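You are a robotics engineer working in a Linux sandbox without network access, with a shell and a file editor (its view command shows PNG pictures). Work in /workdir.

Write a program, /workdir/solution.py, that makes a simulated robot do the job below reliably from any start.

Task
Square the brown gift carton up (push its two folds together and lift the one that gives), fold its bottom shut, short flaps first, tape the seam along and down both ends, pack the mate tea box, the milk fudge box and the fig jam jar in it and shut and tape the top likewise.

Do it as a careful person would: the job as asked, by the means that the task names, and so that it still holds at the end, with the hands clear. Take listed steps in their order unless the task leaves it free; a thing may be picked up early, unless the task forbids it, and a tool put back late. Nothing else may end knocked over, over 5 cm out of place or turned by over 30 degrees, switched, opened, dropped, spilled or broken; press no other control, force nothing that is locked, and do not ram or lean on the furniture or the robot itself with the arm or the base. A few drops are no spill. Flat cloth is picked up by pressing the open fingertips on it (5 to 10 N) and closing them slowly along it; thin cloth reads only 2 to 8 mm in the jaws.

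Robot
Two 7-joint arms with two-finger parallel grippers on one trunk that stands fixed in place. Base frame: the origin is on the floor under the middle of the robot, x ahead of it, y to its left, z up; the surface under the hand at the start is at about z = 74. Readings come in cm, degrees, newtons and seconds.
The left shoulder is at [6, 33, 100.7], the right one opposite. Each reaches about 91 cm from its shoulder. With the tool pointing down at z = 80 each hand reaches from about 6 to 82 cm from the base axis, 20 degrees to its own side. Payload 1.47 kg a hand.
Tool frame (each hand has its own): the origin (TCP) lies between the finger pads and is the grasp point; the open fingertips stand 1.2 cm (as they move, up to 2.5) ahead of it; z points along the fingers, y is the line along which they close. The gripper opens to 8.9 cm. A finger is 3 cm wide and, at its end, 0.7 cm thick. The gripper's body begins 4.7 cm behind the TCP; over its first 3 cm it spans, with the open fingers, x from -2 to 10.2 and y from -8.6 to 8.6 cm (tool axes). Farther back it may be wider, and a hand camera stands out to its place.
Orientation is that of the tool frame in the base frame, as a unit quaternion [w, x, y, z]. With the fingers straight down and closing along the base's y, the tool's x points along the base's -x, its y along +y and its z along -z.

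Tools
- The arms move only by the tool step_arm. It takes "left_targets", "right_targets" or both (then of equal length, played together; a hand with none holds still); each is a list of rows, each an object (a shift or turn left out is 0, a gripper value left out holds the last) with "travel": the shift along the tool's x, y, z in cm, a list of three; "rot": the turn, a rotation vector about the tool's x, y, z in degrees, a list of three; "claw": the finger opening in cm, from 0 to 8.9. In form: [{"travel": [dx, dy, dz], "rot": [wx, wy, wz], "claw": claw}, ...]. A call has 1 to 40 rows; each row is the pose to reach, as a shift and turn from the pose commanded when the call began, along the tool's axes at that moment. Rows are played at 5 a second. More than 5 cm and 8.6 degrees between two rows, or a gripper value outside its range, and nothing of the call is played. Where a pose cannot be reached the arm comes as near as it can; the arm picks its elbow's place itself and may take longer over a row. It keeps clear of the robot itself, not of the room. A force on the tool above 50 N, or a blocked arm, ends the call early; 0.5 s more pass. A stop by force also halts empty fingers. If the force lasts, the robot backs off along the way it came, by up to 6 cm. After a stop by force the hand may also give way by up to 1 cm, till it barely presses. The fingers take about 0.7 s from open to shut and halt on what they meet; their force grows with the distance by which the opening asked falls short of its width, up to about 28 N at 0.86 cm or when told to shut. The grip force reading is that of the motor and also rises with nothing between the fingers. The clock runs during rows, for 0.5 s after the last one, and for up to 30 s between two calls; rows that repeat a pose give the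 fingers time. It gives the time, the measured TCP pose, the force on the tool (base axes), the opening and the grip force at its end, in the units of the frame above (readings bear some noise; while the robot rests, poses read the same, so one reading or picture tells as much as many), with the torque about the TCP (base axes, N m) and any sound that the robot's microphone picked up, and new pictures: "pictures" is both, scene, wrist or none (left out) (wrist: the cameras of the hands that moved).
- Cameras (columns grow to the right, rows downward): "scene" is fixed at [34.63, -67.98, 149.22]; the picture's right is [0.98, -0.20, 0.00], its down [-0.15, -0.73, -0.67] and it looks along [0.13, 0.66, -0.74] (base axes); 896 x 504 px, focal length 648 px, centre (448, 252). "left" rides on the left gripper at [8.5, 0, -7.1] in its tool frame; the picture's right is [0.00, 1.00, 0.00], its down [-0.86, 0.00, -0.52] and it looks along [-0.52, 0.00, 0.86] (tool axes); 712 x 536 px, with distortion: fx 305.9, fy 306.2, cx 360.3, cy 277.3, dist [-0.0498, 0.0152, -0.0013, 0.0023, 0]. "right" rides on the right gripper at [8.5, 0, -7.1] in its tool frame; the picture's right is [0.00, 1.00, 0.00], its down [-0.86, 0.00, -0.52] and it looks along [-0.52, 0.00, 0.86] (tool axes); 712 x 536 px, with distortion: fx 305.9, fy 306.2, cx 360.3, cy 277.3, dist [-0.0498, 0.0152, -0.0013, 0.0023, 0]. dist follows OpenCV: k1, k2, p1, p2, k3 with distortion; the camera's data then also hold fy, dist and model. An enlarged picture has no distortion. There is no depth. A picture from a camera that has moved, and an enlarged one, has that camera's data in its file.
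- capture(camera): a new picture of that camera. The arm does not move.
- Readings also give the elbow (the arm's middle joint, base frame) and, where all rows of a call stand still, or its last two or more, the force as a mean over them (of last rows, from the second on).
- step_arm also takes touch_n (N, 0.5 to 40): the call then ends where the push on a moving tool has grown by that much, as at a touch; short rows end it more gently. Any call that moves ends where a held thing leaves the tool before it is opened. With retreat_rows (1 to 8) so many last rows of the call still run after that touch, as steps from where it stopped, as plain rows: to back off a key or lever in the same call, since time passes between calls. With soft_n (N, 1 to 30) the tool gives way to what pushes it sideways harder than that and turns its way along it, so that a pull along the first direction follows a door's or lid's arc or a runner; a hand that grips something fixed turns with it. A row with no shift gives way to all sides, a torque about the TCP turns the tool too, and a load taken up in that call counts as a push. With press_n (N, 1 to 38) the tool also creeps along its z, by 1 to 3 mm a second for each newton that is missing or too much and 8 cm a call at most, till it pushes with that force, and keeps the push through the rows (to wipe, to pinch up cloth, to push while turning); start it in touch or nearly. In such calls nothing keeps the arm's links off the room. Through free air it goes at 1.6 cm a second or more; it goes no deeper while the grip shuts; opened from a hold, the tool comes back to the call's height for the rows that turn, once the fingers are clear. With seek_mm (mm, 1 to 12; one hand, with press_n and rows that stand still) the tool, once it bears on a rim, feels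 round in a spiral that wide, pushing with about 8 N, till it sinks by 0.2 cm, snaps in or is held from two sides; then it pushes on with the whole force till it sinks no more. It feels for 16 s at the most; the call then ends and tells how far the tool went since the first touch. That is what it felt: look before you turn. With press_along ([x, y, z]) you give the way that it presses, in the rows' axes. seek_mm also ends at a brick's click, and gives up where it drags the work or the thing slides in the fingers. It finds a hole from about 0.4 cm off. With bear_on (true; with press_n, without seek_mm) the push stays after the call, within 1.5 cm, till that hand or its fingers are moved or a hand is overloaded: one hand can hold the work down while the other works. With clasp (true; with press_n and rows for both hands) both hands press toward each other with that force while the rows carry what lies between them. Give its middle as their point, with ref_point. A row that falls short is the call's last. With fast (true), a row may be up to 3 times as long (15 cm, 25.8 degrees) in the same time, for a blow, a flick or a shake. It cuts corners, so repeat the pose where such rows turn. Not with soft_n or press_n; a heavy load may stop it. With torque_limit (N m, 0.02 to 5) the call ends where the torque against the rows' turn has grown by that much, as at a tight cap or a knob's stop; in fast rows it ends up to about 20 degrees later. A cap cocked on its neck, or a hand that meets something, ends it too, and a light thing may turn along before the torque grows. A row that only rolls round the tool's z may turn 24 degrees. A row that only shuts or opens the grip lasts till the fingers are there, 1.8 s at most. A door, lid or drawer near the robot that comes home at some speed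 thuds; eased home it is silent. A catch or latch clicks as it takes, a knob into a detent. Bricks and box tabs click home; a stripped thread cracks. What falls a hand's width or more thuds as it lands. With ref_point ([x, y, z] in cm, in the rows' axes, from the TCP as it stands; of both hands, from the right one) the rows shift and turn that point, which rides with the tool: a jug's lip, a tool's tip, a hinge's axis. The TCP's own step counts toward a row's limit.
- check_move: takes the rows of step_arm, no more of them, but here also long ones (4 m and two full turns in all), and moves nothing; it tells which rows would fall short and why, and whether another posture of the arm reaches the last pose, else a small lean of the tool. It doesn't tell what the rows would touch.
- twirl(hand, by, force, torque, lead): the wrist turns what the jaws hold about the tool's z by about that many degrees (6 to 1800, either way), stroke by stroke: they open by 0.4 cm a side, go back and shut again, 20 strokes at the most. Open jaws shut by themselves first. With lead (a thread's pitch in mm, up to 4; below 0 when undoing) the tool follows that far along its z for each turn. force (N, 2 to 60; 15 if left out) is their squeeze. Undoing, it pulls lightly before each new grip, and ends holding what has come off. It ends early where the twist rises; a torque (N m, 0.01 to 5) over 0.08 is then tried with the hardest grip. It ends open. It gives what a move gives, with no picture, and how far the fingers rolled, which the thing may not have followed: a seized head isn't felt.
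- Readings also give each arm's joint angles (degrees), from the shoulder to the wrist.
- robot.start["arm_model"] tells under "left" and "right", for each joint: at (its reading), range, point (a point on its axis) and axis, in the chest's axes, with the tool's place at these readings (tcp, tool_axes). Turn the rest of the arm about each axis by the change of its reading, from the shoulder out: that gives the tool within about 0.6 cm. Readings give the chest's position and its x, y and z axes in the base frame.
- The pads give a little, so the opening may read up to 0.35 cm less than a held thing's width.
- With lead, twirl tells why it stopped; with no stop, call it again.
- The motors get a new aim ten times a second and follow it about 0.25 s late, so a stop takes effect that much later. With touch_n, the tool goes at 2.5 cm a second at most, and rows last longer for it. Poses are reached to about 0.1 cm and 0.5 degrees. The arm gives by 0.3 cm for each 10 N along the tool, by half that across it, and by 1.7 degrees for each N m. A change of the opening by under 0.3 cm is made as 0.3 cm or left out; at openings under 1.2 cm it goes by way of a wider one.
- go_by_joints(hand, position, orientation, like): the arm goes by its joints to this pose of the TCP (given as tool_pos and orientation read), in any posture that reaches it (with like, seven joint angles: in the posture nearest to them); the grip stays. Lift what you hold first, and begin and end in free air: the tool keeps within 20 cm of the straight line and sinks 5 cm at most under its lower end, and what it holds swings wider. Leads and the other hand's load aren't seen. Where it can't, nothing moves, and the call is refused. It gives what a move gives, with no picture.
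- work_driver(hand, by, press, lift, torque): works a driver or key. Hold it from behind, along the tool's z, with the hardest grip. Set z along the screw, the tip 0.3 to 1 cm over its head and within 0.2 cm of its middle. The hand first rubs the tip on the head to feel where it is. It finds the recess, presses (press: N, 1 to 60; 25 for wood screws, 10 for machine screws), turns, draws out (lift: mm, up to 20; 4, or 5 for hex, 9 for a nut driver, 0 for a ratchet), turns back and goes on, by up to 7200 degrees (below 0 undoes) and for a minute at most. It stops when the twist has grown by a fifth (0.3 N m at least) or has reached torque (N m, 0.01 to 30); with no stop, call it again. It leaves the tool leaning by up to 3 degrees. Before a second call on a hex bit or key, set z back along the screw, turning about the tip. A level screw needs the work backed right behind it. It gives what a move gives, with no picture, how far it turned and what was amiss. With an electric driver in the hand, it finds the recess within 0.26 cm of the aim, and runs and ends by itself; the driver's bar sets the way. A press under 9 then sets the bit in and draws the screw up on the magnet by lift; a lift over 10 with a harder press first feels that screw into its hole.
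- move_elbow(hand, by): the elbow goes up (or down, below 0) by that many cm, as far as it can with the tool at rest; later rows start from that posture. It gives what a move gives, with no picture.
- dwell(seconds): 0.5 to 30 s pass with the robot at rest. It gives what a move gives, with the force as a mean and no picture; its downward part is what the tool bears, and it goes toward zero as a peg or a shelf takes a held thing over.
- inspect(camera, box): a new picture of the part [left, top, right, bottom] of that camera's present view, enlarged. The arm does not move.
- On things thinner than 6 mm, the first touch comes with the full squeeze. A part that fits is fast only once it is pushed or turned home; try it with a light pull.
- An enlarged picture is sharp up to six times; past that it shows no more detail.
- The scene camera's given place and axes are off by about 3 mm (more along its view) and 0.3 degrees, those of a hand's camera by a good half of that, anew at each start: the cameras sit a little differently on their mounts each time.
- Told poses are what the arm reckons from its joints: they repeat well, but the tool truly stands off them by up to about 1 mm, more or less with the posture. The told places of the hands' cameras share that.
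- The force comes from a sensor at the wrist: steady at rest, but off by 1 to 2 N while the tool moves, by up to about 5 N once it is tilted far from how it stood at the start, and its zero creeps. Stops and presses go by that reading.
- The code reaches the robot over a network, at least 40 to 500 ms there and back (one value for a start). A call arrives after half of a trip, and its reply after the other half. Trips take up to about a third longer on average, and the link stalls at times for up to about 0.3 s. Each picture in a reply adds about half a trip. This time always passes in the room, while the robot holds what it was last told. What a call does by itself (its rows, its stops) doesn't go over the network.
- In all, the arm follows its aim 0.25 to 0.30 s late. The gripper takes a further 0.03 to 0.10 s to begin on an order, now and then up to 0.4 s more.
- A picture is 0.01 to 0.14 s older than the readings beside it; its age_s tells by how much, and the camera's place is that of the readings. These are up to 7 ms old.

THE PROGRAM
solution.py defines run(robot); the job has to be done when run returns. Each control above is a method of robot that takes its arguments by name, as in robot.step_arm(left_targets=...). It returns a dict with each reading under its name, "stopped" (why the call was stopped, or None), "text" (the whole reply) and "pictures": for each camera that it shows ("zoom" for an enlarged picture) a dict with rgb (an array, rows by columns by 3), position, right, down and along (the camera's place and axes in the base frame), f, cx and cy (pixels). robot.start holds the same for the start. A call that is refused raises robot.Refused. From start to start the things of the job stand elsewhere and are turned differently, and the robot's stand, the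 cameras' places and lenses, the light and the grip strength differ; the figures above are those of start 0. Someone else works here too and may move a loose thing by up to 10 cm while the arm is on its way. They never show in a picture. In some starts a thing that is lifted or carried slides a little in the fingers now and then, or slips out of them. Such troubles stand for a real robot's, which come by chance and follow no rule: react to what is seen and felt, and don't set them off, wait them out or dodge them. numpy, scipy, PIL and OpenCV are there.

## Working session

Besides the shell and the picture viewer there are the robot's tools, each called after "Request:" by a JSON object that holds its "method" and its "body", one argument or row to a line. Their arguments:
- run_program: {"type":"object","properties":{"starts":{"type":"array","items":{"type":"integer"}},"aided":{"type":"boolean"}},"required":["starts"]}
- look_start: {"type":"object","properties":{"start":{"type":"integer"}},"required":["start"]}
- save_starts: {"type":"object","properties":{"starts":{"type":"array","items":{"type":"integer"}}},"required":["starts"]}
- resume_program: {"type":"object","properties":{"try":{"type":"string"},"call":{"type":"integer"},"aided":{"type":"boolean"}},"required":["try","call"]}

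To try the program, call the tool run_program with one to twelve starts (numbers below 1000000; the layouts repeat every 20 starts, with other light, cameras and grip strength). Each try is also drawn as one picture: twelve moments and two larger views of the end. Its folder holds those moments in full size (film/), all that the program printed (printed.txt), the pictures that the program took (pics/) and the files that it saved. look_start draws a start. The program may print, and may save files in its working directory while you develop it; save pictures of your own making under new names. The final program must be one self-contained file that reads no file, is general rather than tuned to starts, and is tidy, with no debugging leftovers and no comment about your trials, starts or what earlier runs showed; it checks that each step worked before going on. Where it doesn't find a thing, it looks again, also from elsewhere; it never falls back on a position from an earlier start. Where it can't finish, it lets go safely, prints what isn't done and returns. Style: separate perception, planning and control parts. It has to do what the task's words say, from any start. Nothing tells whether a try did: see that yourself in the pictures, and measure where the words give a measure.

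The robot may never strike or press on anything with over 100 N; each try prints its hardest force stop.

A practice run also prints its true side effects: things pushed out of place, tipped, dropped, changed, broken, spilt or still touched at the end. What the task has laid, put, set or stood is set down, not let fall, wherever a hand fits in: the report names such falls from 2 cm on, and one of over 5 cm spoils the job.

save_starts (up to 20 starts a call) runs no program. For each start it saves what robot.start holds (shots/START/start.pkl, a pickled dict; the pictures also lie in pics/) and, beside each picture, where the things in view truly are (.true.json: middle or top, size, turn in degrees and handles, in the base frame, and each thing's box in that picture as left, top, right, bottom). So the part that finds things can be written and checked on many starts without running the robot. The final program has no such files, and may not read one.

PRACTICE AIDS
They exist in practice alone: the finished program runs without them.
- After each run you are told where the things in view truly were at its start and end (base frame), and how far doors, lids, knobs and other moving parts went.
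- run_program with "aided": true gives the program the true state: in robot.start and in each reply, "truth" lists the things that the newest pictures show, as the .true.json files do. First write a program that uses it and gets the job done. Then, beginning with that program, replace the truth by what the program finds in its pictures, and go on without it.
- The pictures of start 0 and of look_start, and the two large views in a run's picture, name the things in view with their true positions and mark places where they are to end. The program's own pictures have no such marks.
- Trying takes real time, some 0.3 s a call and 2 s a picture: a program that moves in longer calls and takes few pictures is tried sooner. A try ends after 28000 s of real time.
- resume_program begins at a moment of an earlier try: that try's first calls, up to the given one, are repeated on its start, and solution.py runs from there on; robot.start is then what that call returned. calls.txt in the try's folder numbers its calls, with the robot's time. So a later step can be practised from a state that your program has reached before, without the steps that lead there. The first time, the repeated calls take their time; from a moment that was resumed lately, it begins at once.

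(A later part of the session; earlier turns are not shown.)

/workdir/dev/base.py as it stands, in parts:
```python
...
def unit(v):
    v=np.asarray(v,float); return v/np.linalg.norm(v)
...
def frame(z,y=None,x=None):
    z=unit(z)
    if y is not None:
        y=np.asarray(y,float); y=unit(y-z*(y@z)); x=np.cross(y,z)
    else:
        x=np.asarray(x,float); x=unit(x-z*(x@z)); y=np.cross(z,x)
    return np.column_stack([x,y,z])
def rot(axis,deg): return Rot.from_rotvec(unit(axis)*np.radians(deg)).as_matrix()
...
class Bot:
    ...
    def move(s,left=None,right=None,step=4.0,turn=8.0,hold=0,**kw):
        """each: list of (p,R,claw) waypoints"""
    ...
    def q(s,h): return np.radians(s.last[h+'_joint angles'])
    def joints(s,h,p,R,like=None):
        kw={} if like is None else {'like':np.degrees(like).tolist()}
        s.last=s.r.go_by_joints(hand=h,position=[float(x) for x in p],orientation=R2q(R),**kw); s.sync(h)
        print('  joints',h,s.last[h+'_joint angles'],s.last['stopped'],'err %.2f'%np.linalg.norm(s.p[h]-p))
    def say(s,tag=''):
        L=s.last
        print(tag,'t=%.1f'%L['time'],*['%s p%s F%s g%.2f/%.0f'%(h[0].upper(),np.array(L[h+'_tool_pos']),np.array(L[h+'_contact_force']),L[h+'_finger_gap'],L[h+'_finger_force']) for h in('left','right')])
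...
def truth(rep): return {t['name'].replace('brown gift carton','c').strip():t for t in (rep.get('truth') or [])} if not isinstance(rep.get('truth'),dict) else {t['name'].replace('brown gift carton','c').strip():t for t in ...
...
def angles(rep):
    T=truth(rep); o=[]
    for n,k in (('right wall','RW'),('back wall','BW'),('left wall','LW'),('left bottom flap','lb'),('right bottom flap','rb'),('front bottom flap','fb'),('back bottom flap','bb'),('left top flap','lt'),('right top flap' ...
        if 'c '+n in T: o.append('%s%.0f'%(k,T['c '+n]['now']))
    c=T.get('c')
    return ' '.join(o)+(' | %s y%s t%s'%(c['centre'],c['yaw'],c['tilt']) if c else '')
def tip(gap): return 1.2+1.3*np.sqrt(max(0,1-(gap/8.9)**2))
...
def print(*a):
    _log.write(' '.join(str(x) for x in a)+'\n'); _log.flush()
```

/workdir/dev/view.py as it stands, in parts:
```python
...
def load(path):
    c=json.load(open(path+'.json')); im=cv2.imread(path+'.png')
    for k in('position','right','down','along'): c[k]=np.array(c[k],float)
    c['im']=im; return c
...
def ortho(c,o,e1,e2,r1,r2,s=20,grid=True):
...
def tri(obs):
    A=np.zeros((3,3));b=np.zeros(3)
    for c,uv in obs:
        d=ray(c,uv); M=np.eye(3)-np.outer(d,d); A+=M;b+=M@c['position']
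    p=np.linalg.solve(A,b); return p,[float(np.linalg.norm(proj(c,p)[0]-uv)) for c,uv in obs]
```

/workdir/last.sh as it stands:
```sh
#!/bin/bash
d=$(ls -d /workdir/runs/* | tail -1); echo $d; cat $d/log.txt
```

Request:
{"method": "run_program", "body": {
  "starts": [0]
}}

```text
start 0: the program ran to its end; ended at 18 s after 12 calls; force stops 0; side effects: none; picture: runs/007_start0/film.png
truly, at the start (base frame, cm): brown gift carton middle [47.9, -6.2, 74.2], turned -110.0 degrees; mate tea box middle [42.2, 16.9, 76.0], turned -154.0 degrees; brown gift carton inside top [43.7, -4.7, 82.8], turned -110.0 degrees; milk fudge box middle [54.4, 27.5, 75.5], turned 64.0 degrees; fig jam jar middle [41.1, 29.4, 77.0], turned -80.0 degrees; brown gift carton back bottom flap middle [33.4, -19.1, 75.2], turned to 0.0 degrees (shut 90.0, open 0.0); brown gift carton back wall middle [42.2, -22.2, 75.2], turned to 178.0 degrees (shut 90.0, open 0.0); brown gift carton right bottom flap middle [32.6, -22.5, 74.5], turned to -0.0 degrees (shut 90.0, open 0.0); brown gift carton front bottom flap middle [39.1, -3.1, 74.2], turned to 0.0 degrees (shut 90.0, open 0.0); brown gift carton right wall middle [41.0, -25.6, 74.5], turned to 2.0 degrees (shut 90.0, open 0.0); brown gift carton left bottom flap middle [40.7, 0.1, 74.9], turned to 0.0 degrees (shut 90.0, open 0.0); brown gift carton left wall middle [49.1, -2.9, 74.9], turned to 2.0 degrees (shut 90.0, open 0.0); brown gift carton back top flap middle [51.0, -25.4, 75.2], turned to 0.0 degrees (shut 90.0, open 0.0); brown gift carton right top flap middle [49.5, -28.6, 74.5], turned to -0.0 degrees (shut 90.0, open 0.0); brown gift carton front top flap middle [56.8, -9.4, 74.2], turned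 to 0.0 degrees (shut 90.0, open 0.0); brown gift carton left top flap middle [57.6, -6.0, 74.9], turned to 0.0 degrees (shut 90.0, open 0.0)
truly, at the end (base frame, cm): brown gift carton middle [47.9, -6.2, 74.2], turned -110.0 degrees; mate tea box middle [42.2, 16.9, 76.0], turned -154.0 degrees; brown gift carton inside top [43.7, -4.7, 82.8], turned -110.0 degrees; milk fudge box middle [54.4, 27.5, 75.5], turned 64.0 degrees; fig jam jar middle [41.1, 29.4, 77.0], turned -80.0 degrees; brown gift carton back wall middle [42.2, -22.2, 75.2], turned to 178.0 degrees (shut 90.0, open 0.0); brown gift carton right wall middle [41.0, -25.6, 74.5], turned to 2.0 degrees (shut 90.0, open 0.0); brown gift carton back bottom flap middle [33.4, -19.1, 75.2], turned to 0.0 degrees (shut 90.0, open 0.0); brown gift carton back top flap middle [51.0, -25.4, 75.2], turned to 0.0 degrees (shut 90.0, open 0.0); brown gift carton right bottom flap middle [32.6, -22.5, 74.5], turned to -0.0 degrees (shut 90.0, open 0.0); brown gift carton right top flap middle [49.5, -28.6, 74.5], turned to -0.0 degrees (shut 90.0, open 0.0); brown gift carton front bottom flap middle [39.1, -3.1, 74.2], turned to 0.0 degrees (shut 90.0, open 0.0); brown gift carton left wall middle [49.1, -2.9, 74.9], turned to 2.0 degrees (shut 90.0, open 0.0); brown gift carton front top flap middle [56.8, -9.4, 74.2], turned to 0.0 degrees (shut 90.0, open 0.0); brown gift carton left bottom flap middle [40.7, 0.1, 74.9], turned to 0.0 degrees (shut 90.0, open 0.0); brown gift carton left top flap middle [57.6, -6.0, 74.9], turned to 0.0 degrees (shut 90.0, open 0.0)
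truly, parts that move: brown gift carton back bottom flap turns from 90 (shut) to 0 (open) degrees: 0 at the start, 0 to 0 on the way, 0 at the end; brown gift carton back wall turns from 90 (shut) to 0 (open) degrees: 178 at the start, 178 to 178 on the way, 178 at the end; brown gift carton right bottom flap turns from 90 (shut) to 0 (open) degrees: -0 at the start, -0 to -0 on the way, -0 at the end; brown gift carton front bottom flap turns from 90 (shut) to 0 (open) degrees: 0 at the start, 0 to 0 on the way, 0 at the end; brown gift carton right wall turns from 90 (shut) to 0 (open) degrees: 2 at the start, 2 to 2 on the way, 2 at the end; brown gift carton left bottom flap turns from 90 (shut) to 0 (open) degrees: 0 at the start, 0 to 0 on the way, 0 at the end; brown gift carton left wall turns from 90 (shut) to 0 (open) degrees: 2 at the start, 2 to 2 on the way, 2 at the end; brown gift carton back top flap turns from 90 (shut) to 0 (open) degrees: 0 at the start, 0 to 0 on the way, 0 at the end
```

```bash
cd /workdir; ./last.sh; ls $(ls -d runs/* | tail -1)/pics | grep png
```

```text
/workdir/runs/007_start0
[ 42.     9.31 119.18] [[ 0.    1.    0.  ]
 [ 0.56  0.   -0.83]
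 [-0.83  0.   -0.56]]
  ! left stopped  err 0.67 4.0 [] [175.2, -115.8, -2.3, 117.8, -87.0, 123.6, -175.6]
 t=4.8 L p[ 41.77   9.87 118.89] F[ 0.3  0.2 -0.2] g8.87/0 R p[ 41.98 -22.08 108.01] F[ 0.1 -0.3  0. ] g8.87/0
 t=6.6 L p[ 41.78   9.91 118.93] F[ 0.3  0.2 -0.2] g8.87/0 R p[ 41.97 -22.01 108.02] F[ 0.1 -0.2 -0.1] g8.87/0
[0.0, -0.001, 1.0, 0.0]
 t=9.1 L p[ 41.78   9.89 118.93] F[ 0.4  0.2 -0.3] g8.87/0 R p[ 41.97 -22.02 108.02] F[ 0.  -0.3  0. ] g0.00/23
[0.0, -0.001, 1.0, 0.0]
 t=13.2 L p[ 41.78   9.89 118.93] F[ 0.3  0.1 -0.2] g8.87/0 R p[ 41.94 -22.04 108.03] F[0.2 0.  0.3] g0.00/22
[0.0, 0.706, 0.708, 0.0]
 t=15.4 L p[ 41.78   9.89 118.93] F[ 0.3  0.2 -0.3] g8.87/0 R p[ 41.94 -22.04 108.03] F[0.1 0.  0.2] g4.01/0
[0.0, 0.706, 0.708, 0.0]
 t=17.7 L p[ 41.78   9.89 118.93] F[ 0.2  0.3 -0.4] g8.87/0 R p[ 41.94 -22.04 108.03] F[0.  0.1 0.2] g8.87/0
[0.0, 0.706, 0.708, 0.0]
000_left.png
000_right.png
000_scene.png
005_zoom.png
007_zoom.png
010_zoom.png
012_zoom.png
014_zoom.png
```

```bash
cd /workdir; python3 - <<'E'
import sys; sys.path.insert(0,'dev')
from view import *
d='runs/007_start0/pics/'
ims=[]
for n in('007','010','014'):
    c=load(d+n+'_zoom')
    ims.append(ortho(c,[41.95,-22.03,108.02],np.array([1,0,0.]),np.array([0,0,-1.]),(-14,10) if n=='007' else (-10,10),(-24,4),s=20))
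cv2.imwrite('v/a.png',np.hstack(ims))
E
```

```text
(no output)
```

View /workdir/v/a.png

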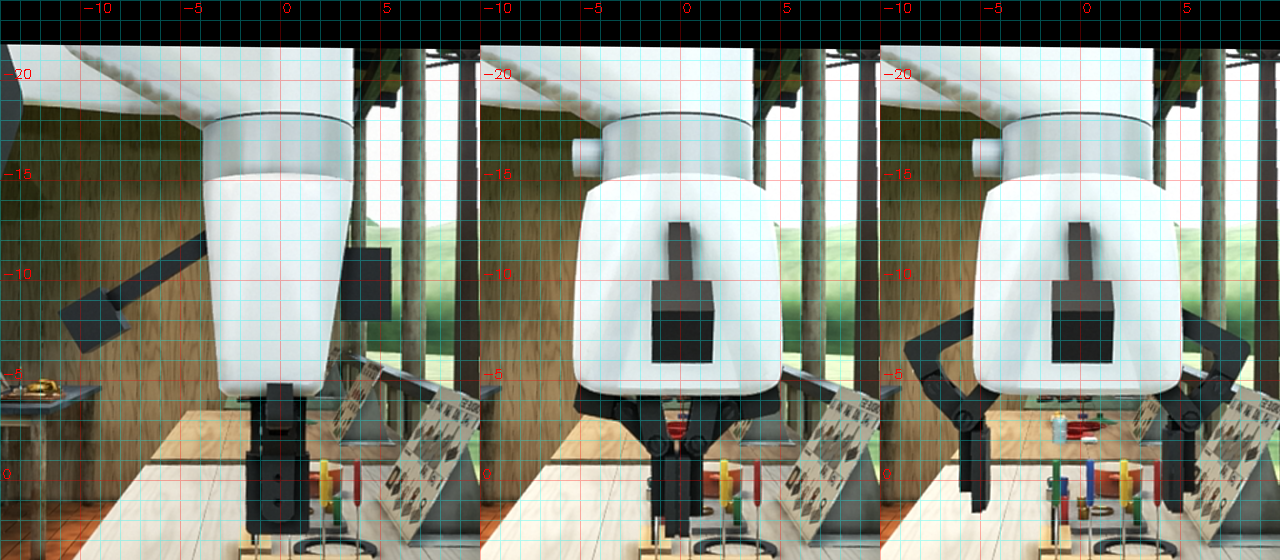

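```bash
cd /workdir
python3 - <<'E'
import sys; sys.path.insert(0,'dev')
from view import *
d='runs/002_start0/pics/'
a=np.radians(10); e1=np.array([np.cos(a),np.sin(a),0]); e2=np.array([np.sin(a),-np.cos(a),0])
ims=[]
for n,z in(('002_right',78.3),('004_zoom',79.4),('007_zoom',74.2)):
    c=load(d+n)
    ims.append(ortho(c,[47.9,-48.6,z],e1,e2,(-17,18),(-7,7.5),s=24))
cv2.imwrite('v/a.png',np.vstack(ims))
c4,c7,c9=[load(d+n) for n in('004_zoom','007_zoom','009_zoom')]
def show(n,obs):
    p,e=tri(obs); q=p-[47.9,-48.6,74]; print(n,np.round([q@e1,-q@e2,q[2]],2),np.round(e,1))
show('roller top',[(c4,(294,511)),(c7,(314,482)),(c9,(332,414))])
show('blade tip top',[(c4,(356,470)),(c7,(372,439)),(c9,(359,396))])
show('blade root top',[(c4,(326,452)),(c7,(346,426)),(c9,(337,381))])
show('hub top',[(c4,(401,211)),(c7,(445,210)),(c9,(322,198))])
show('roll top',[(c4,(400,212)),(c7,(436,203)),(c9,(335,189))])
E
```

```text
roller top [13.96 -4.93  5.31] [1.6 1.9 0.4]
blade tip top [12.81 -2.34  5.33] [0.6 1.1 0.7]
blade root top [11.97 -3.38  5.28] [1.6 1.2 0.8]
hub top [3.55 1.   5.66] [0.7 1.2 0.7]
roll top [3.46 1.06 4.85] [1.2 0.4 0.8]
```

View /workdir/v/a.png

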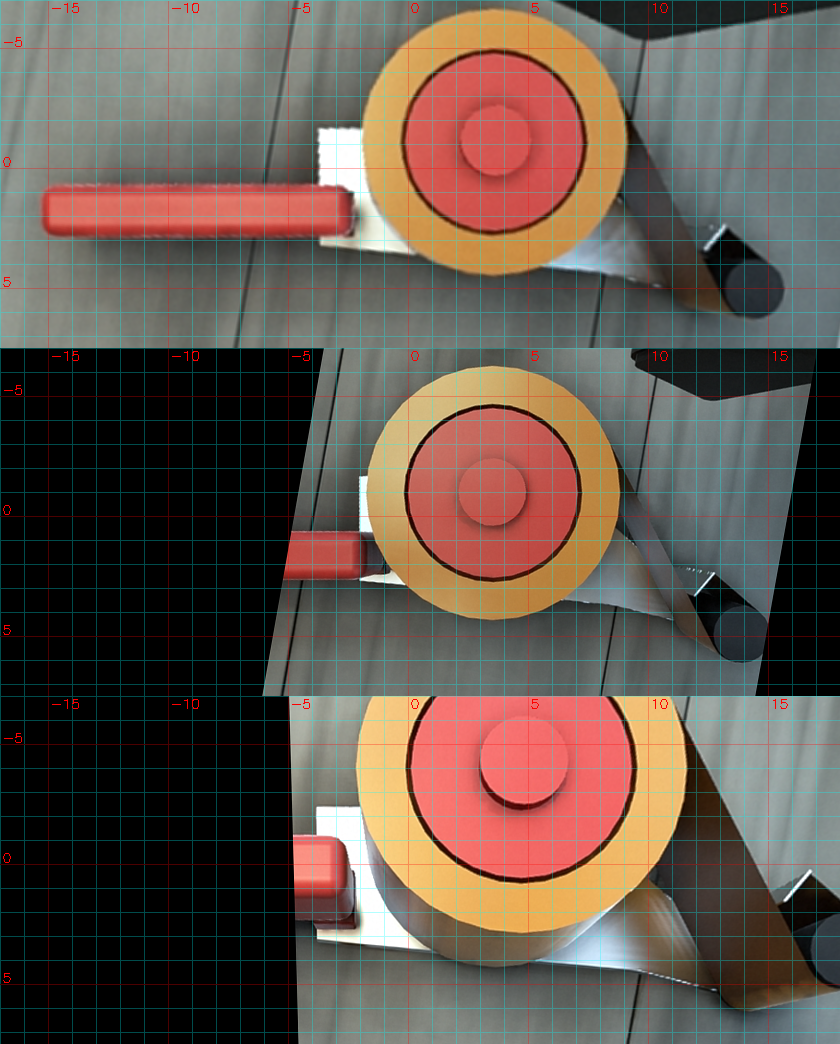

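```bash
cd /workdir
cat > dev/kin.py <<'E'
class Kin:
    """batched kinematics of one arm"""
    def __init__(s,start,h):
        m=start['arm_model'][h]; s.h=h
        s.at=np.radians(m['at']); s.lim=np.radians(m['range'])
        o=np.array(start['chest position'])
        s.pt=np.array(m['point'])+o; s.ax=np.array([unit(a) for a in m['axis']])
        s.tcp=np.array(m['tcp'])+o
        U,_,V=np.linalg.svd(np.array(m['tool_axes']).T); s.R0=U@V
        s.K=np.array([[[0,-a[2],a[1]],[a[2],0,-a[0]],[-a[1],a[0],0]] for a in s.ax])
    def fk(s,q):
        n=len(q); R=np.tile(np.eye(3),(n,1,1)); t=np.zeros((n,3)); P=[];A=[]
        for i in range(7):
            P.append(R@s.pt[i]+t); A.append(R@s.ax[i])
            d=(q[:,i]-s.at[i])[:,None,None]
            R=R@(np.eye(3)+np.sin(d)*s.K[i]+(1-np.cos(d))*(s.K[i]@s.K[i]))
            t=P[-1]-R@s.pt[i]
        return R@s.tcp+t,R@s.R0,np.stack(P,1),np.stack(A,1)
    def ik(s,p,R,q,n=40):
        q=np.array(q,float)
        for it in range(n+1):
            pp,RR,P,A=s.fk(q)
            e=np.hstack([(p-pp)/30,Rot.from_matrix(R@RR.transpose(0,2,1)).as_rotvec()])
            err=30*np.linalg.norm(e,axis=1)
            if it==n or err.max()<0.02: break
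            J=np.concatenate([np.cross(A,pp[:,None]-P)/30,A],2)
            dq=(J@np.linalg.solve(J.transpose(0,2,1)@J+5e-4*np.eye(6),e[...,None]))[...,0]
            q=np.clip(q+dq*np.minimum(1,0.4/(1e-9+np.abs(dq).max(1)))[:,None],s.lim[:,0],s.lim[:,1])
        return q,err,P,A
    def margin(s,q): return np.degrees(np.minimum(q-s.lim[:,0],s.lim[:,1]-q).min(1))
    def seeds(s,n=300):
        g=np.random.default_rng(1)
        lo=np.radians([-60,-70,-170,20,-170,-80,-170]); hi=np.radians([170,100,170,170,170,170,170])
        return g.uniform(lo,hi,(n,7))
    def follow(s,path,q0=None):
        q,err,P,A=s.ik(*path[0],s.seeds() if q0 is None else q0,60)
        q=q[err<0.1]
        if not len(q): return None
        Q=[];E=[];low=[];sv=[]
        for p,R in path:
            q,err,P,A=s.ik(p,R,q,8); Q.append(q);E.append(err); low.append(P[:,2:6,2].min(1)-74)
            J=np.concatenate([np.cross(A,p-P)/30,A],2); sv.append(np.linalg.svd(J,compute_uv=False)[:,-1])
        Q=np.array(Q)
        return dict(Q=Q,err=np.max(E,0),margin=np.min([s.margin(q) for q in Q],0),low=np.min(low,0),sv=np.min(sv,0))
E
cat > dev/t1.py <<'E'
import os; os.chdir('/tmp')
src=open('/workdir/dev/base.py').read(); exec(src[:src.index('_log=')]); exec(open('/workdir/dev/kin.py').read())
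st=pickle.load(open('/workdir/shots/0/start.pkl','rb'))
K={h:Kin(st,h) for h in('left','right')}
X=np.array([1.,0,0]);Y=np.array([0,1.,0])
def show(tag,h,path,k=2):
    r=K[h].follow(path)
    if r is None: print(tag,h,'none'); return
    sc=np.minimum(r['margin'],30)+np.minimum(r['low'],16)*2+100*np.minimum(r['sv'],.25)-100*(r['err']>.2)
    for i in np.argsort(-sc)[:k]: print(tag,h[0],'m%.0f low%.0f sv%.2f e%.1f'%(r['margin'][i],r['low'][i],r['sv'][i],r['err'][i]),np.degrees(r['Q'][0,i]).round().astype(int),np.degrees(r['Q'][-1,i]).round().astype(int))
def clasp(c,sg,psi,beta):
    # psi: camera direction turned about +y from straight up
    R=rot(Y,psi); up=R@Z
    z=-sg*Y*np.cos(np.radians(beta))-up*np.sin(np.radians(beta))
    return c+sg*12*Y-1.5*z,frame(z,x=up)
if __name__=='__main__':
  for xc,yc in((33,-20),(45,-12),(57,-24)):
    for h,sg in(('left',1),('right',-1)):
        show('f1 %d'%xc,h,[clasp(np.array([xc,yc,83+6*np.sin(np.radians(p+45))]),sg,p,28) for p in range(-45,46,9)],1)
        show('f180 via robot %d'%xc,h,[clasp(np.array([xc,yc,88+4*np.sin(np.radians(-p))-8*max(0,p+60)/60]),sg,p,25*np.cos(np.radians(p))) for p in range(-180,1,10)],1)
        show('f180 via away %d'%xc,h,[clasp(np.array([xc,yc,88+4*np.sin(np.radians(p))-8*max(0,-p+60)/60]),sg,p,25*np.cos(np.radians(p))) for p in range(180,-1,-10)],1)
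E
time python3 dev/t1.py
```

```text
f1 33 l m21 low17 sv0.25 e0.0 [ 154  -85 -113  158   -4  -62 -134] [136 -49 -99 140  52  27 -81]
f180 via robot 33 l m25 low21 sv0.21 e0.0 [137 -23 -93 145 110  28  23] [ 145  -70 -107  131  148    1  128]
f180 via away 33 l m25 low23 sv0.26 e0.0 [ 90   2 -49 147 113  49  33] [  97   29  -57  147  126   73 -150]
f1 33 r m22 low17 sv0.45 e0.0 [-152   95   67  159  -44   61 -132] [-110   69   82  133   -8   84  -61]
f180 via robot 33 r m12 low22 sv0.27 e0.0 [ 45  36 -89 142  59 115   7] [ 41  98 -87 138  82 158 163]
f180 via away 33 r m30 low22 sv0.27 e0.0 [  83   -2 -123  146   43   86   26] [  71  -40 -114  148   16   59 -138]
f1 45 l m29 low16 sv0.34 e0.0 [ 129  -76 -115  152  -18  -30 -124] [ 130  -59 -106  124   22   43  -63]
f180 via robot 45 l m28 low11 sv0.19 e0.0 [ -28   47   42  116 -117  -41 -143] [ -18   55   29  116 -105  -44   19]
f180 via away 45 l m34 low22 sv0.26 e0.0 [ 89  36 -77 136 106  89  42] [  91   77  -77  137  137  118 -130]
f1 45 r m29 low16 sv0.39 e0.0 [-111   88   68  152  -40   27 -126] [-82  67  76 119   0  73 -60]
f180 via robot 45 r m9 low11 sv0.36 e0.0 [ 115  -62 -120  106 -166  -56 -115] [ 143  -54 -164  106 -131  -66   26]
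f180 via away 45 r m32 low23 sv0.39 e0.0 [ 123  -14 -141  135   55   73   37] [ 113  -35 -130  134   44   55 -143]
f1 57 l m36 low17 sv0.30 e0.0 [ -25   82   70  118   -3  -21 -129] [-13  63  55  82  30  54 -61]
f180 via robot 57 l m0 low22 sv0.37 e25.2 [ 73  55 -63 102 120  88  59] [ 24  44   5  97  92  52 175]
f180 via away 57 l m38 low22 sv0.32 e0.0 [ 11  36  21 101  81  45  52] [  14   45   17   97   86   45 -137]
f1 57 r m32 low18 sv0.25 e0.0 [ -96   86   75  120  -16   43 -141] [-58  70  60  70   6 101 -66]
f180 via robot 57 r m0 low23 sv0.29 e23.9 [ 105  -57 -117  100   13   71   67] [ 155  -43 -175   97   57   88  175]
f180 via away 57 r m35 low22 sv0.31 e0.0 [-27  36  -2  96  54  92  41] [ -41   46   17   96   44   80 -140]
real	0m4.016s
user	0m4.027s
sys	0m0.084s
```

```bash
cd /workdir; cat >> dev/kin.py <<'E'
X=np.array([1.,0,0]);Y=np.array([0,1.,0])
def posture(b,h,path,w=0.08):
    K=Kin(b.r.start,h); q0=b.q(h)
    r=K.follow(path,np.vstack([q0[None],K.seeds()]))
    d=np.degrees(np.abs(r['Q'][0]-q0))@np.array([1,1,1,1,.5,.5,.2])
    sc=np.minimum(r['margin'],25)+np.minimum(r['low'],16)*2+100*np.minimum(r['sv'],.25)-100*(r['err']>.2)-w*d
    i=np.argmax(sc); print('  plan',h,'m%.0f low%.0f sv%.2f e%.1f'%(r['margin'][i],r['low'][i],r['sv'][i],r['err'][i]),np.degrees(r['Q'][0,i]).round(),np.degrees(r['Q'][-1,i]).round())
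    return r['Q'][0,i]
def cosd(a): return np.cos(np.radians(a))
def sind(a): return np.sin(np.radians(a))
E
cat > dev/steps.py <<'E'
def square(b,c,u,over=100):
    v=np.cross(Z,u)
    FL=c-12*u; FR=c+29.2*u
    R0=frame(-Z,x=-v)
    pl=FL-1.6*u+Z*2.58
    pr=FR+2.3*u+Z*2.58
    b.move(left=[(pl+15*Z,R0,0),(pl+1*Z,R0,0)],right=[(pr+15*Z,R0,0),(pr+1*Z,R0,0)])
    b.move(left=[(pl,None,None)],right=[(pr,None,None)],step=0.5)
    for i in range(12):
        F=(np.dot(b.last['right_contact_force'],u)-np.dot(b.last['left_contact_force'],u))/2
        if F>17: break
        d=np.clip((20-F)*0.03,0.15,0.5)
        b.move(left=(b.p['left']+d*u,None,None),right=(b.p['right']-d*u,None,None),step=0.25,hold=1); b.say('sq')
    pl=b.p['left']-0.05*F*u; pr=b.p['right']+0.05*F*u
    def pose(th,ex):
        tl=np.clip((th-40)*0.9,0,60); s=0.5*17*(1-cosd(th))
        RL=rot(v,-tl)@R0
        d=np.interp(th,[45,85],[0,4.5])
        tipL=pl-2.5*Z+(ex+s)*u+Z*0.7*sind(tl)+d*(cosd(th)*u+sind(th)*Z)+u*0.7*(1-cosd(tl))
        return (tipL-2.5*RL[:,2],RL,None),(pr+(17*(cosd(th)-1)+s)*u+(17*sind(th)-0.6-np.interp(th,[10,50],[0,1.3]))*Z-ex*u,R0,None)
    prev=2
    EX=lambda t:np.interp(t,[2,9,16,30,60],[0.05*F,0.05*F,.35,.1,0])
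    for th in (6,10,16,30,50,70,90,over):
        L=[pose(x,EX(x)) for x in np.linspace(prev,th,2+int(abs(th-prev)/3))[1:]]; prev=th
        r=b.move(left=[l[0] for l in L],right=[l[1] for l in L],step=1.5,hold=2,pictures='scene'); b.say(th); print('   ',angles(r))
    r=b.move(left=[(b.p['left']-2*u,None,None),(b.p['left']-5*u+22*Z,None,None)],right=[(b.p['right']+3*u,None,None),(b.p['right']+5*u+12*Z,None,None)],hold=5,pictures='both'); print(angles(r))
    return r
def clasp_pose(c,e,sg,up,beta,out=0,g=8.9):
    z=-sg*e*cosd(beta)-up*sind(beta); R=frame(z,x=up)
    corner=c+sg*(12.15+out)*e
    return corner-tip(g)*z-R[:,0]*1.5*np.clip(beta/8,-1,1),R,g
def flip1(b,c,e):
    """c: middle of the lying tube"""
    HS=(('left',1),('right',-1))
    def poses(psi,out=0,dz=0):
        Rc=rot(e,psi); h=8.7*abs(cosd(psi))+13.5*abs(sind(psi))+dz
        cc=np.r_[c[:2],74+h]
        return {h_:clasp_pose(cc,e,sg,rot(e,psi-45)@Z,28,out) for h_,sg in HS}
    for h,sg in HS:
        p,R,g=poses(0,3)[h]
        path=[(p+18*Z,R),(p+9*Z,R)]+[poses(s)[h][:2] for s in range(0,91,9)]
        b.joints(h,p+18*Z,R,posture(b,h,path))
    P=poses(0,3); b.move(**P); P=poses(0,.6); b.move(**P,pictures='both'); b.say('near')
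    out=.6
    for i in range(12):
        F=(np.dot(b.last['left_contact_force'],e)-np.dot(b.last['right_contact_force'],e))/2
        if F>6: break
        out-=0.15; b.move(**poses(0,out),hold=1); b.say('clasp %.2f'%out)
    prev=0
    for psi,dz in((0,1.5),(45,1.5),(90,1.5),(90,0.2),(90,-0.1)):
        L=[poses(s,out,dz) for s in np.linspace(prev,psi,10)]; prev=psi
        r=b.move(left=[l['left'] for l in L],right=[l['right'] for l in L],hold=1,pictures='scene'); b.say(psi); print('   ',angles(r),r['left_joint angles'],r['right_joint angles'])
    b.move(**poses(90,1.5,-0.1),step=.4)
    P=poses(90,5,-0.1); b.move(**P)
    r=b.move(**{h:(P[h][0]+18*Z,None,None) for h in P},pictures='both'); print(angles(r))
E
cat > dev/e4.py <<'E'
def run(robot):
    b=Bot(robot)
    T=truth(robot.start); c=np.array(T['c']['centre']); a=np.radians(T['c']['yaw'])
    u=np.array([np.cos(a),np.sin(a),0]); c[2]=74
    r=square(b,c,u)
    T=truth(r); c=np.array(T['c']['centre']); a=np.radians(T['c']['yaw']); u=np.array([np.cos(a),np.sin(a),0])
    th=T['c right wall']['now']
    flip1(b,c+8.5*cosd(th)*u,-u)
E
cat > mk.sh <<'E'
cd /workdir; cat dev/base.py dev/kin.py dev/steps.py dev/$1.py > solution.py; python3 -m py_compile solution.py
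E
sh mk.sh e4
```

```text
(no output)
```

Request:
{"method": "run_program", "body": {
  "starts": [0],
  "aided": true
}}

```text
start 0: the program ran to its end; ended at 70 s after 41 calls; force stops 0; side effects: none; picture: runs/008_start0/film.png
truly, at the start (base frame, cm): brown gift carton middle [47.9, -6.2, 74.2], turned -110.0 degrees; mate tea box middle [42.2, 16.9, 76.0], turned -154.0 degrees; brown gift carton inside top [43.7, -4.7, 82.8], turned -110.0 degrees; milk fudge box middle [54.4, 27.5, 75.5], turned 64.0 degrees; fig jam jar middle [41.1, 29.4, 77.0], turned -80.0 degrees; brown gift carton back bottom flap middle [33.4, -19.1, 75.2], turned to 0.0 degrees (shut 90.0, open 0.0); brown gift carton back wall middle [42.2, -22.2, 75.2], turned to 178.0 degrees (shut 90.0, open 0.0); brown gift carton right bottom flap middle [32.6, -22.5, 74.5], turned to -0.0 degrees (shut 90.0, open 0.0); brown gift carton front bottom flap middle [39.1, -3.1, 74.2], turned to 0.0 degrees (shut 90.0, open 0.0); brown gift carton right wall middle [41.0, -25.6, 74.5], turned to 2.0 degrees (shut 90.0, open 0.0); brown gift carton left bottom flap middle [40.7, 0.1, 74.9], turned to 0.0 degrees (shut 90.0, open 0.0); brown gift carton left wall middle [49.1, -2.9, 74.9], turned to 2.0 degrees (shut 90.0, open 0.0); brown gift carton back top flap middle [51.0, -25.4, 75.2], turned to 0.0 degrees (shut 90.0, open 0.0); brown gift carton right top flap middle [49.5, -28.6, 74.5], turned to -0.0 degrees (shut 90.0, open 0.0); brown gift carton front top flap middle [56.8, -9.4, 74.2], turned to 0.0 degrees (shut 90.0, open 0.0); brown gift carton left top flap middle [57.6, -6.0, 74.9], turned to 0.0 degrees (shut 90.0, open 0.0)
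truly, at the end (base frame, cm): brown gift carton middle [45.8, -10.7, 74.2], turned -110.0 degrees; mate tea box middle [42.2, 16.9, 76.0], turned -154.0 degrees; brown gift carton inside top [41.6, -9.2, 82.8], turned -110.0 degrees; milk fudge box middle [54.4, 27.5, 75.5], turned 64.0 degrees; fig jam jar middle [41.1, 29.4, 77.0], turned -80.0 degrees; brown gift carton left wall middle [47.0, -7.3, 75.7], turned to 7.7 degrees (shut 90.0, open 0.0); brown gift carton back wall middle [40.1, -26.5, 76.8], turned to 172.3 degrees (shut 90.0, open 0.0); brown gift carton right wall middle [38.9, -29.9, 75.3], turned to 7.7 degrees (shut 90.0, open 0.0); brown gift carton left top flap middle [55.5, -10.3, 75.7], turned to -0.2 degrees (shut 90.0, open 0.0); brown gift carton left bottom flap middle [38.5, -4.2, 75.8], turned to -0.7 degrees (shut 90.0, open 0.0); brown gift carton back bottom flap middle [31.3, -23.4, 76.9], turned to -0.4 degrees (shut 90.0, open 0.0); brown gift carton right bottom flap middle [30.4, -26.9, 75.4], turned to 0.7 degrees (shut 90.0, open 0.0); brown gift carton back top flap middle [49.0, -29.7, 76.9], turned to -0.9 degrees (shut 90.0, open 0.0); brown gift carton right top flap middle [47.4, -32.9, 75.3], turned to 0.2 degrees (shut 90.0, open 0.0); red tape gun middle [47.9, -48.6, 76.9], turned 10.0 degrees; brown gift carton front top flap middle [54.6, -13.8, 74.2], turned to 0.6 degrees (shut 90.0, open 0.0)
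truly, parts that move: brown gift carton back bottom flap turns from 90 (shut) to 0 (open) degrees: 0 at the start, -0.4 to 0 on the way, -0.4 at the end; brown gift carton back wall turns from 90 (shut) to 0 (open) degrees: 178 at the start, 73.4 to 178 on the way, 172.3 at the end; brown gift carton right bottom flap turns from 90 (shut) to 0 (open) degrees: -0 at the start, -0 to 0.8 on the way, 0.7 at the end; brown gift carton front bottom flap turns from 90 (shut) to 0 (open) degrees: 0 at the start, 0 to 1.3 on the way, 1.1 at the end; brown gift carton right wall turns from 90 (shut) to 0 (open) degrees: 2 at the start, 2 to 106.6 on the way, 7.7 at the end; brown gift carton left bottom flap turns from 90 (shut) to 0 (open) degrees: 0 at the start, -0.8 to 0 on the way, -0.7 at the end; brown gift carton left wall turns from 90 (shut) to 0 (open) degrees: 2 at the start, 2 to 106.6 on the way, 7.7 at the end; brown gift carton back top flap turns from 90 (shut) to 0 (open) degrees: 0 at the start, -3.9 to 0 on the way, -0.9 at the end
```

```bash
cd /workdir; ./last.sh | sed 's/ l[bt]-\?0//g; s/ [rfb][bt]-\?0//g'
```

```text
/workdir/runs/008_start0
sq t=5.5 L p[52.33  6.07 76.53] F[ 0.  -0.1  0. ] g0.00/22 R p[ 37.32 -35.36  76.59] F[ 0.1 -0.3  0.1] g0.00/23
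sq t=6.9 L p[52.16  5.58 76.6 ] F[0.  0.3 0.3] g0.00/23 R p[ 37.52 -34.87  76.6 ] F[-0.1  0.   0.4] g0.00/23
sq t=8.4 L p[52.24  5.52 76.61] F[1.6 5.8 2.3] g0.00/22 R p[ 37.52 -34.7   76.59] F[-3.8 -7.3  3.4] g0.00/22
sq t=9.6 L p[52.35  5.57 76.72] F[ 3.3 10.6  3.3] g0.00/22 R p[ 37.55 -34.55  76.5 ] F[ -6.  -13.4   5.5] g0.00/22
sq t=10.7 L p[52.36  5.58 76.68] F[ 4.1 12.6  2.9] g0.00/22 R p[ 37.59 -34.52  76.52] F[ -6.7 -15.5   5.4] g0.00/22
sq t=11.7 L p[52.41  5.62 76.77] F[ 4.8 14.9  4.7] g0.00/22 R p[ 37.62 -34.47  76.48] F[ -8.7 -19.2   7.9] g0.00/23
6 t=13.1 L p[52.43  5.71 76.65] F[ 5.8 15.3  2.5] g0.00/23 R p[ 37.54 -34.29  77.57] F[ -5.4 -14.9   0. ] g0.00/22
    RW2 BW178 LW2 | [48.1, -6.0, 74.4] y-110.0 t1
10 t=14.5 L p[52.42  5.66 76.65] F[ 5.4 15.4  3.1] g0.00/23 R p[ 37.67 -34.19  78.79] F[ -5.8 -14.6   0.9] g0.00/22
    RW9 BW171 LW9 | [48.1, -6.0, 74.2] y-110.0 t0
16 t=16.2 L p[52.32  5.41 76.61] F[3.9 9.5 1.8] g0.00/23 R p[ 37.67 -34.3   80.4 ] F[-3.1 -8.6  0.2] g0.00/22
    RW13 BW167 LW13 | [48.0, -6.4, 74.3] y-110.0 t1
30 t=18.2 L p[52.11  4.8  76.73] F[3.2 8.9 3.6] g0.00/22 R p[ 37.9  -33.73  83.8 ] F[-2.5 -6.9  1. ] g0.00/22
    RW27 BW153 LW27 | [47.7, -7.1, 74.2] y-110.0 t0
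50 t=20.7 L p[51.63  3.46 77.25] F[ 4.2 13.6  3.3] g0.00/23 R p[ 38.66 -32.14  88.05] F[ -5.1 -12.3  10.1] g0.00/23
    RW45 BW135 LW45 | [47.3, -8.4, 74.2] y-110.0 t0
70 t=23.1 L p[51.04  1.34 79.29] F[ 6.3 16.2  1.5] g0.00/23 R p[ 39.62 -29.64  91.29] F[ -3.7 -11.8  12.8] g0.00/22
    RW64 BW116 LW64 | [46.7, -10.2, 74.2] y-110.0 t0
90 t=25.6 L p[50.27 -0.47 80.75] F[ 5.1 11.1 -0.7] g0.00/23 R p[ 40.88 -26.56  92.92] F[-1.6 -4.3 22.7] g0.00/22
    RW94 BW86 LW94 | [45.4, -14.0, 75.0] y-109.0 t4
100 t=27.4 L p[49.88 -1.33 80.48] F[ 2.8  4.8 -1.3] g0.00/23 R p[ 41.47 -25.02  92.64] F[-0.4  1.1 19.7] g0.00/22
    RW107 BW73 LW107 | [44.8, -15.8, 75.1] y-108.0 t4
RW37 BW143 LW37 fb1 | [45.5, -12.5, 74.2] y-111.0 t0
  plan left m34 low16 sv0.32 e0.0 [ -53.   67.   91.  130.   -4.   16. -121.] [-20.  65.  59.  90.  17.  69. -65.]
  joints left [-53.1, 67.0, 90.6, 129.9, -3.3, 15.9, -121.4] None err 0.03
  plan right m9 low17 sv0.33 e0.0 [  23.  -87.  -75.  170.  -15.   39. -114.] [  66.  -56. -102.  144.    8.   61.  -70.]
  joints right [22.7, -86.3, -74.8, 170.1, -14.5, 39.1, -115.0] None err 0.05
near t=37.0 L p[48.75 -5.52 82.17] F[ 0.4  0.4 -0.1] g8.87/0 R p[ 38.26 -32.66  82.23] F[ 0.4 -0.5  0.1] g8.87/0
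clasp 0.45 t=38.1 L p[48.69 -5.61 82.16] F[ 0.2  0.5 -0.1] g8.87/0 R p[ 38.36 -32.52  82.19] F[ 0.3 -0.6 -0.1] g8.87/0
clasp 0.30 t=39.1 L p[48.68 -5.73 82.18] F[0.3 0.4 0. ] g8.87/0 R p[ 38.38 -32.42  82.18] F[ 0.4 -0.7  0. ] g8.87/0
clasp 0.15 t=40.1 L p[48.55 -5.91 82.19] F[ 0.6  0.2 -0.1] g8.87/0 R p[ 38.52 -32.24  82.21] F[ 0.  -0.6  0. ] g8.87/0
clasp -0.00 t=41.1 L p[48.57 -6.   82.17] F[ 0.5  0.3 -0.1] g8.87/0 R p[ 38.55 -32.12  82.21] F[ 0.3 -0.9  0.1] g8.87/0
clasp -0.15 t=42.1 L p[48.51 -6.21 82.2 ] F[ 0.5  0.3 -0.1] g8.87/0 R p[ 38.61 -31.93  82.2 ] F[ 0.4 -0.6 -0.1] g8.87/0
clasp -0.30 t=43.2 L p[48.46 -6.32 82.17] F[ 0.4  0.2 -0.1] g8.87/0 R p[ 38.61 -31.81  82.21] F[ 0.5 -0.9 -0.1] g8.87/0
clasp -0.45 t=44.2 L p[48.38 -6.52 82.18] F[0.2 0.1 0.1] g8.87/0 R p[ 38.73 -31.74  82.2 ] F[ 0.5 -0.8  0.1] g8.87/0
clasp -0.60 t=45.2 L p[48.35 -6.61 82.18] F[0.2 0.2 0. ] g8.87/0 R p[ 38.79 -31.52  82.2 ] F[ 0.2 -0.8  0.2] g8.87/0
clasp -0.75 t=46.2 L p[48.29 -6.72 82.2 ] F[0.3 0.2 0.1] g8.87/0 R p[ 38.78 -31.43  82.2 ] F[ 0.5 -0.9  0.2] g8.87/0
clasp -0.90 t=47.2 L p[48.22 -6.94 82.2 ] F[ 0.5  0.3 -0.1] g8.87/0 R p[ 38.83 -31.24  82.2 ] F[ 0.4 -1.1  0.3] g8.87/0
clasp -1.05 t=48.2 L p[48.11 -7.02 82.2 ] F[0.3 0.1 0. ] g8.87/0 R p[ 38.94 -31.15  82.21] F[ 0.4 -0.8  0.1] g8.87/0
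clasp -1.20 t=49.2 L p[48.11 -7.09 82.17] F[0.6 0.2 0. ] g8.87/0 R p[ 38.98 -31.06  82.21] F[ 0.2 -1.   0.2] g8.87/0
0 t=52.1 L p[48.1  -7.21 83.67] F[ 0.3  0.  -0.1] g8.87/0 R p[ 38.94 -30.95  83.7 ] F[ 0.4 -0.9  0.2] g8.87/0
    RW8 BW172 LW8 lb-1 fb1 ft1 bt-1 [-40.2, 81.8, 71.9, 128.3, -9.9, 2.5, -134.5] [44.4, -74.2, -117.3, 172.3, -28.6, 10.6, -138.5]
45 t=54.9 L p[47.62 -6.99 90.47] F[ 0.9 -0.1  0.1] g8.87/0 R p[ 38.45 -30.78  90.5 ] F[ 0.4 -0.5  0.1] g8.87/0
    RW8 BW172 LW8 lb-1 fb1 ft1 bt-1 [-34.2, 58.9, 73.6, 113.5, 10.7, 37.6, -95.8] [45.1, -65.3, -85.0, 161.7, -5.3, 39.8, -91.0]
90 t=57.8 L p[47.1  -6.81 88.47] F[ 1.3 -0.1  0.1] g8.87/0 R p[ 37.94 -30.59  88.52] F[ 0.5 -0.6  0.4] g8.87/0
    BW172 LW8 lb-1 rb1 fb1 ft1 bt-1 [-19.6, 64.0, 60.5, 90.4, 17.3, 68.5, -63.1] [65.2, -56.9, -98.7, 144.9, 8.4, 60.2, -67.0]
90 t=60.6 L p[47.04 -6.8  87.16] F[ 1.2 -0.2  0.2] g8.87/0 R p[ 37.95 -30.61  87.24] F[ 0.5 -0.7  0.4] g8.87/0
    BW172 LW8 lb-1 rb1 fb1 ft1 bt-1 [-19.3, 65.1, 59.8, 90.4, 16.9, 67.8, -64.1] [66.7, -57.3, -101.2, 144.7, 7.5, 59.0, -68.1]
90 t=63.5 L p[47.05 -6.78 86.87] F[ 1.2 -0.1  0.1] g8.87/0 R p[ 37.94 -30.6   86.93] F[ 0.6 -0.6  0.4] g8.87/0
    BW172 LW8 lb-1 rb1 fb1 ft1 bt-1 [-19.2, 65.3, 59.6, 90.4, 16.8, 67.7, -64.3] [67.1, -57.5, -101.8, 144.7, 7.3, 58.8, -68.3]
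RW8 BW172 LW8 lb-1 rb1 ft1 bt-1 | [45.8, -10.7, 74.2] y-110.0 t0
```

```bash
cd /workdir; cat > mont.py <<'E'
import sys,glob
from PIL import Image,ImageDraw
# usage: mont.py run cols scale crop(l,t,r,b or -) names...
run=sys.argv[1]; d=sorted(glob.glob('/workdir/runs/*'))[-1] if run=='-' else glob.glob('/workdir/runs/%03d_*'%int(run))[0]
cols=int(sys.argv[2]); sc=float(sys.argv[3]); crop=None if sys.argv[4]=='-' else tuple(map(int,sys.argv[4].split(',')))
fs=[]
for n in sys.argv[5:]: fs+=sorted(glob.glob(d+'/'+(n if '/' in n else 'pics/'+n)+'*.png')+glob.glob(d+'/'+n+'*.jpg'))
ims=[]
for f in fs:
    im=Image.open(f).convert('RGB')
    if crop: im=im.crop(crop)
    im=im.resize((int(im.width*sc),int(im.height*sc)),Image.LANCZOS); ImageDraw.Draw(im).text((3,3),f.split('/')[-1],fill=(255,0,255)); ims.append(im)
w=max(i.width for i in ims);h=max(i.height for i in ims)
W=Image.new('RGB',(w*min(cols,len(ims)),h*((len(ims)+cols-1)//cols)))
for i,im in enumerate(ims): W.paste(im,(i%cols*w,i//cols*h))
W.save('/workdir/v/a.png'); print(W.size,len(ims))
E
ls runs/008_start0/pics | grep png | tr '\n' ' '; python3 mont.py - 3 1 250,100,650,420 01[3-8]_scene
```

```text
000_left.png 000_right.png 000_scene.png 011_scene.png 012_scene.png 013_scene.png 014_scene.png 015_scene.png 016_scene.png 017_scene.png 018_scene.png 019_left.png 019_right.png 019_scene.png 024_left.png 024_right.png 024_scene.png 039_scene.png 040_scene.png 041_scene.png 042_scene.png 043_scene.png 046_left.png 046_right.png 046_scene.png (1200, 640) 6
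```

View /workdir/v/a.png

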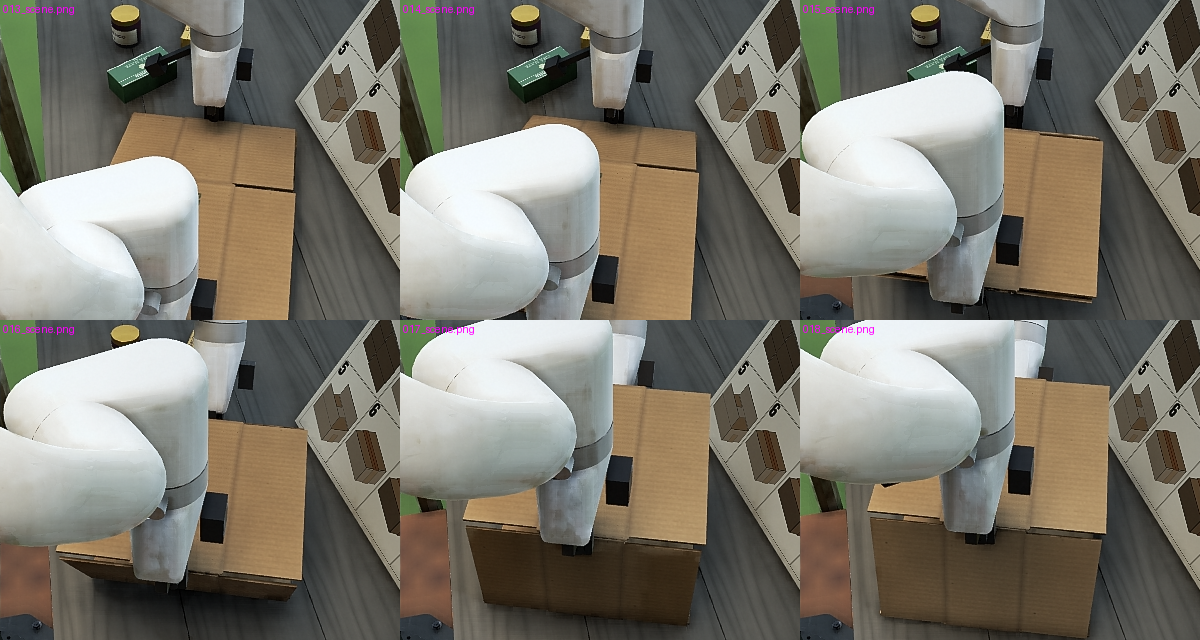

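```bash
cd /workdir; python3 - <<'E'
s=open('dev/steps.py').read()
a=s.index('def square'); b=s.index('def clasp_pose')
s=s[:a]+'''def square(b,c,u,seq):
    v=np.cross(Z,u)
    FL=c-12*u; FR=c+29.2*u
    R0=frame(-Z,x=-v)
    def hook(q,t):
        R=rot(v,t)@R0
        return q-1.2*R[:,2]+4.45*R[:,1],R,8.9
    pl=FL-1.6*u+Z*2.58
    qr=FR+1.0*u+Z*0.3
    b.move(left=[(pl+15*Z,R0,0),(pl+1*Z,R0,0)],right=[hook(qr+15*Z,15),hook(qr+Z,15)])
    b.move(left=[(pl,None,None)],right=[hook(qr,15)],step=0.5)
    for i in range(12):
        F=(np.dot(b.last['right_contact_force'],u)-np.dot(b.last['left_contact_force'],u))/2
        if F>17: break
        d=np.clip((20-F)*0.03,0.15,0.5); pl=pl+d*u; qr=qr-d*u
        b.move(left=(pl,None,None),right=hook(qr,15),step=0.25,hold=1); b.say('sq')
    pl=pl-0.05*F*u; qr=qr+0.05*F*u
    def pose(th,ex,tmax):
        tm=min(max(th,tmax),100)
        tl=np.clip((max(th,tmax)-40)*0.9,0,62); s=0.9*17*(1-cosd(min(tm,90)))
        RL=rot(v,-tl)@R0
        d=np.interp(tm,[45,85],[0,3.0])
        ta=max(th,tmax) if tmax>=90 else th
        tipL=pl-2.5*Z+(ex+s)*u+Z*0.7*sind(tl)+d*(cosd(ta)/sind(ta)*u+Z)+u*0.7*(1-cosd(tl))
        if th>126 or tmax>126: tipL=tipL-u*min(6,(max(th,tmax)-126)*.5)+Z*0
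        off=np.interp(th,[25,60],[0.6,1.4])
        q=qr+(17*(cosd(th)-1)+s)*u+(17*sind(th)-off)*Z-ex*u
        t=np.interp(th,[20,80],[15,30])
        q=q-u*np.interp(th,[20,80,100,130],[0,.3,.1,-1.0])
        return (tipL-2.5*RL[:,2],RL,None),hook(q,t)
    prev=2; tmax=0
    EX=lambda t:np.interp(t,[2,9,16,30,60],[0.05*F,0.05*F,.35,.1,0]) if tmax<40 else 0
    for th,wait in seq:
        L=[pose(x,EX(x),tmax) for x in np.linspace(prev,th,2+int(abs(th-prev)/4))[1:]]; prev=th; tmax=max(tmax,th)
        r=b.move(left=[l[0] for l in L],right=[l[1] for l in L],step=2,hold=2,pictures='scene'); b.say(th); print('   ',angles(r))
        if wait: b.r.dwell(seconds=wait); print('   waited',angles(b.r.capture(camera='scene')))
    return r
'''+s[b:]
open('dev/steps.py','w').write(s)
E
cat > dev/e4.py <<'E'
def run(robot):
    b=Bot(robot)
    T=truth(robot.start); c=np.array(T['c']['centre']); a=np.radians(T['c']['yaw'])
    u=np.array([np.cos(a),np.sin(a),0]); c[2]=74
    r=square(b,c,u,[(10,0),(30,0),(60,0),(90,0),(70,0),(50,0),(25,5),(90,25),(70,0),(50,0),(25,0),(115,0),(90,0),(70,0),(45,0),(115,25),(90,0),(70,0),(45,10)])
E
sh mk.sh e4; cat > last.sh <<'E'
#!/bin/bash
d=$(ls -d /workdir/runs/* | tail -1); echo $d; cat $d/log.txt | sed -E 's/ [lrfb][bt]-?0\b//g; s/ +/ /g; s/\[ /[/g'
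E
```

```text
(no output)
```

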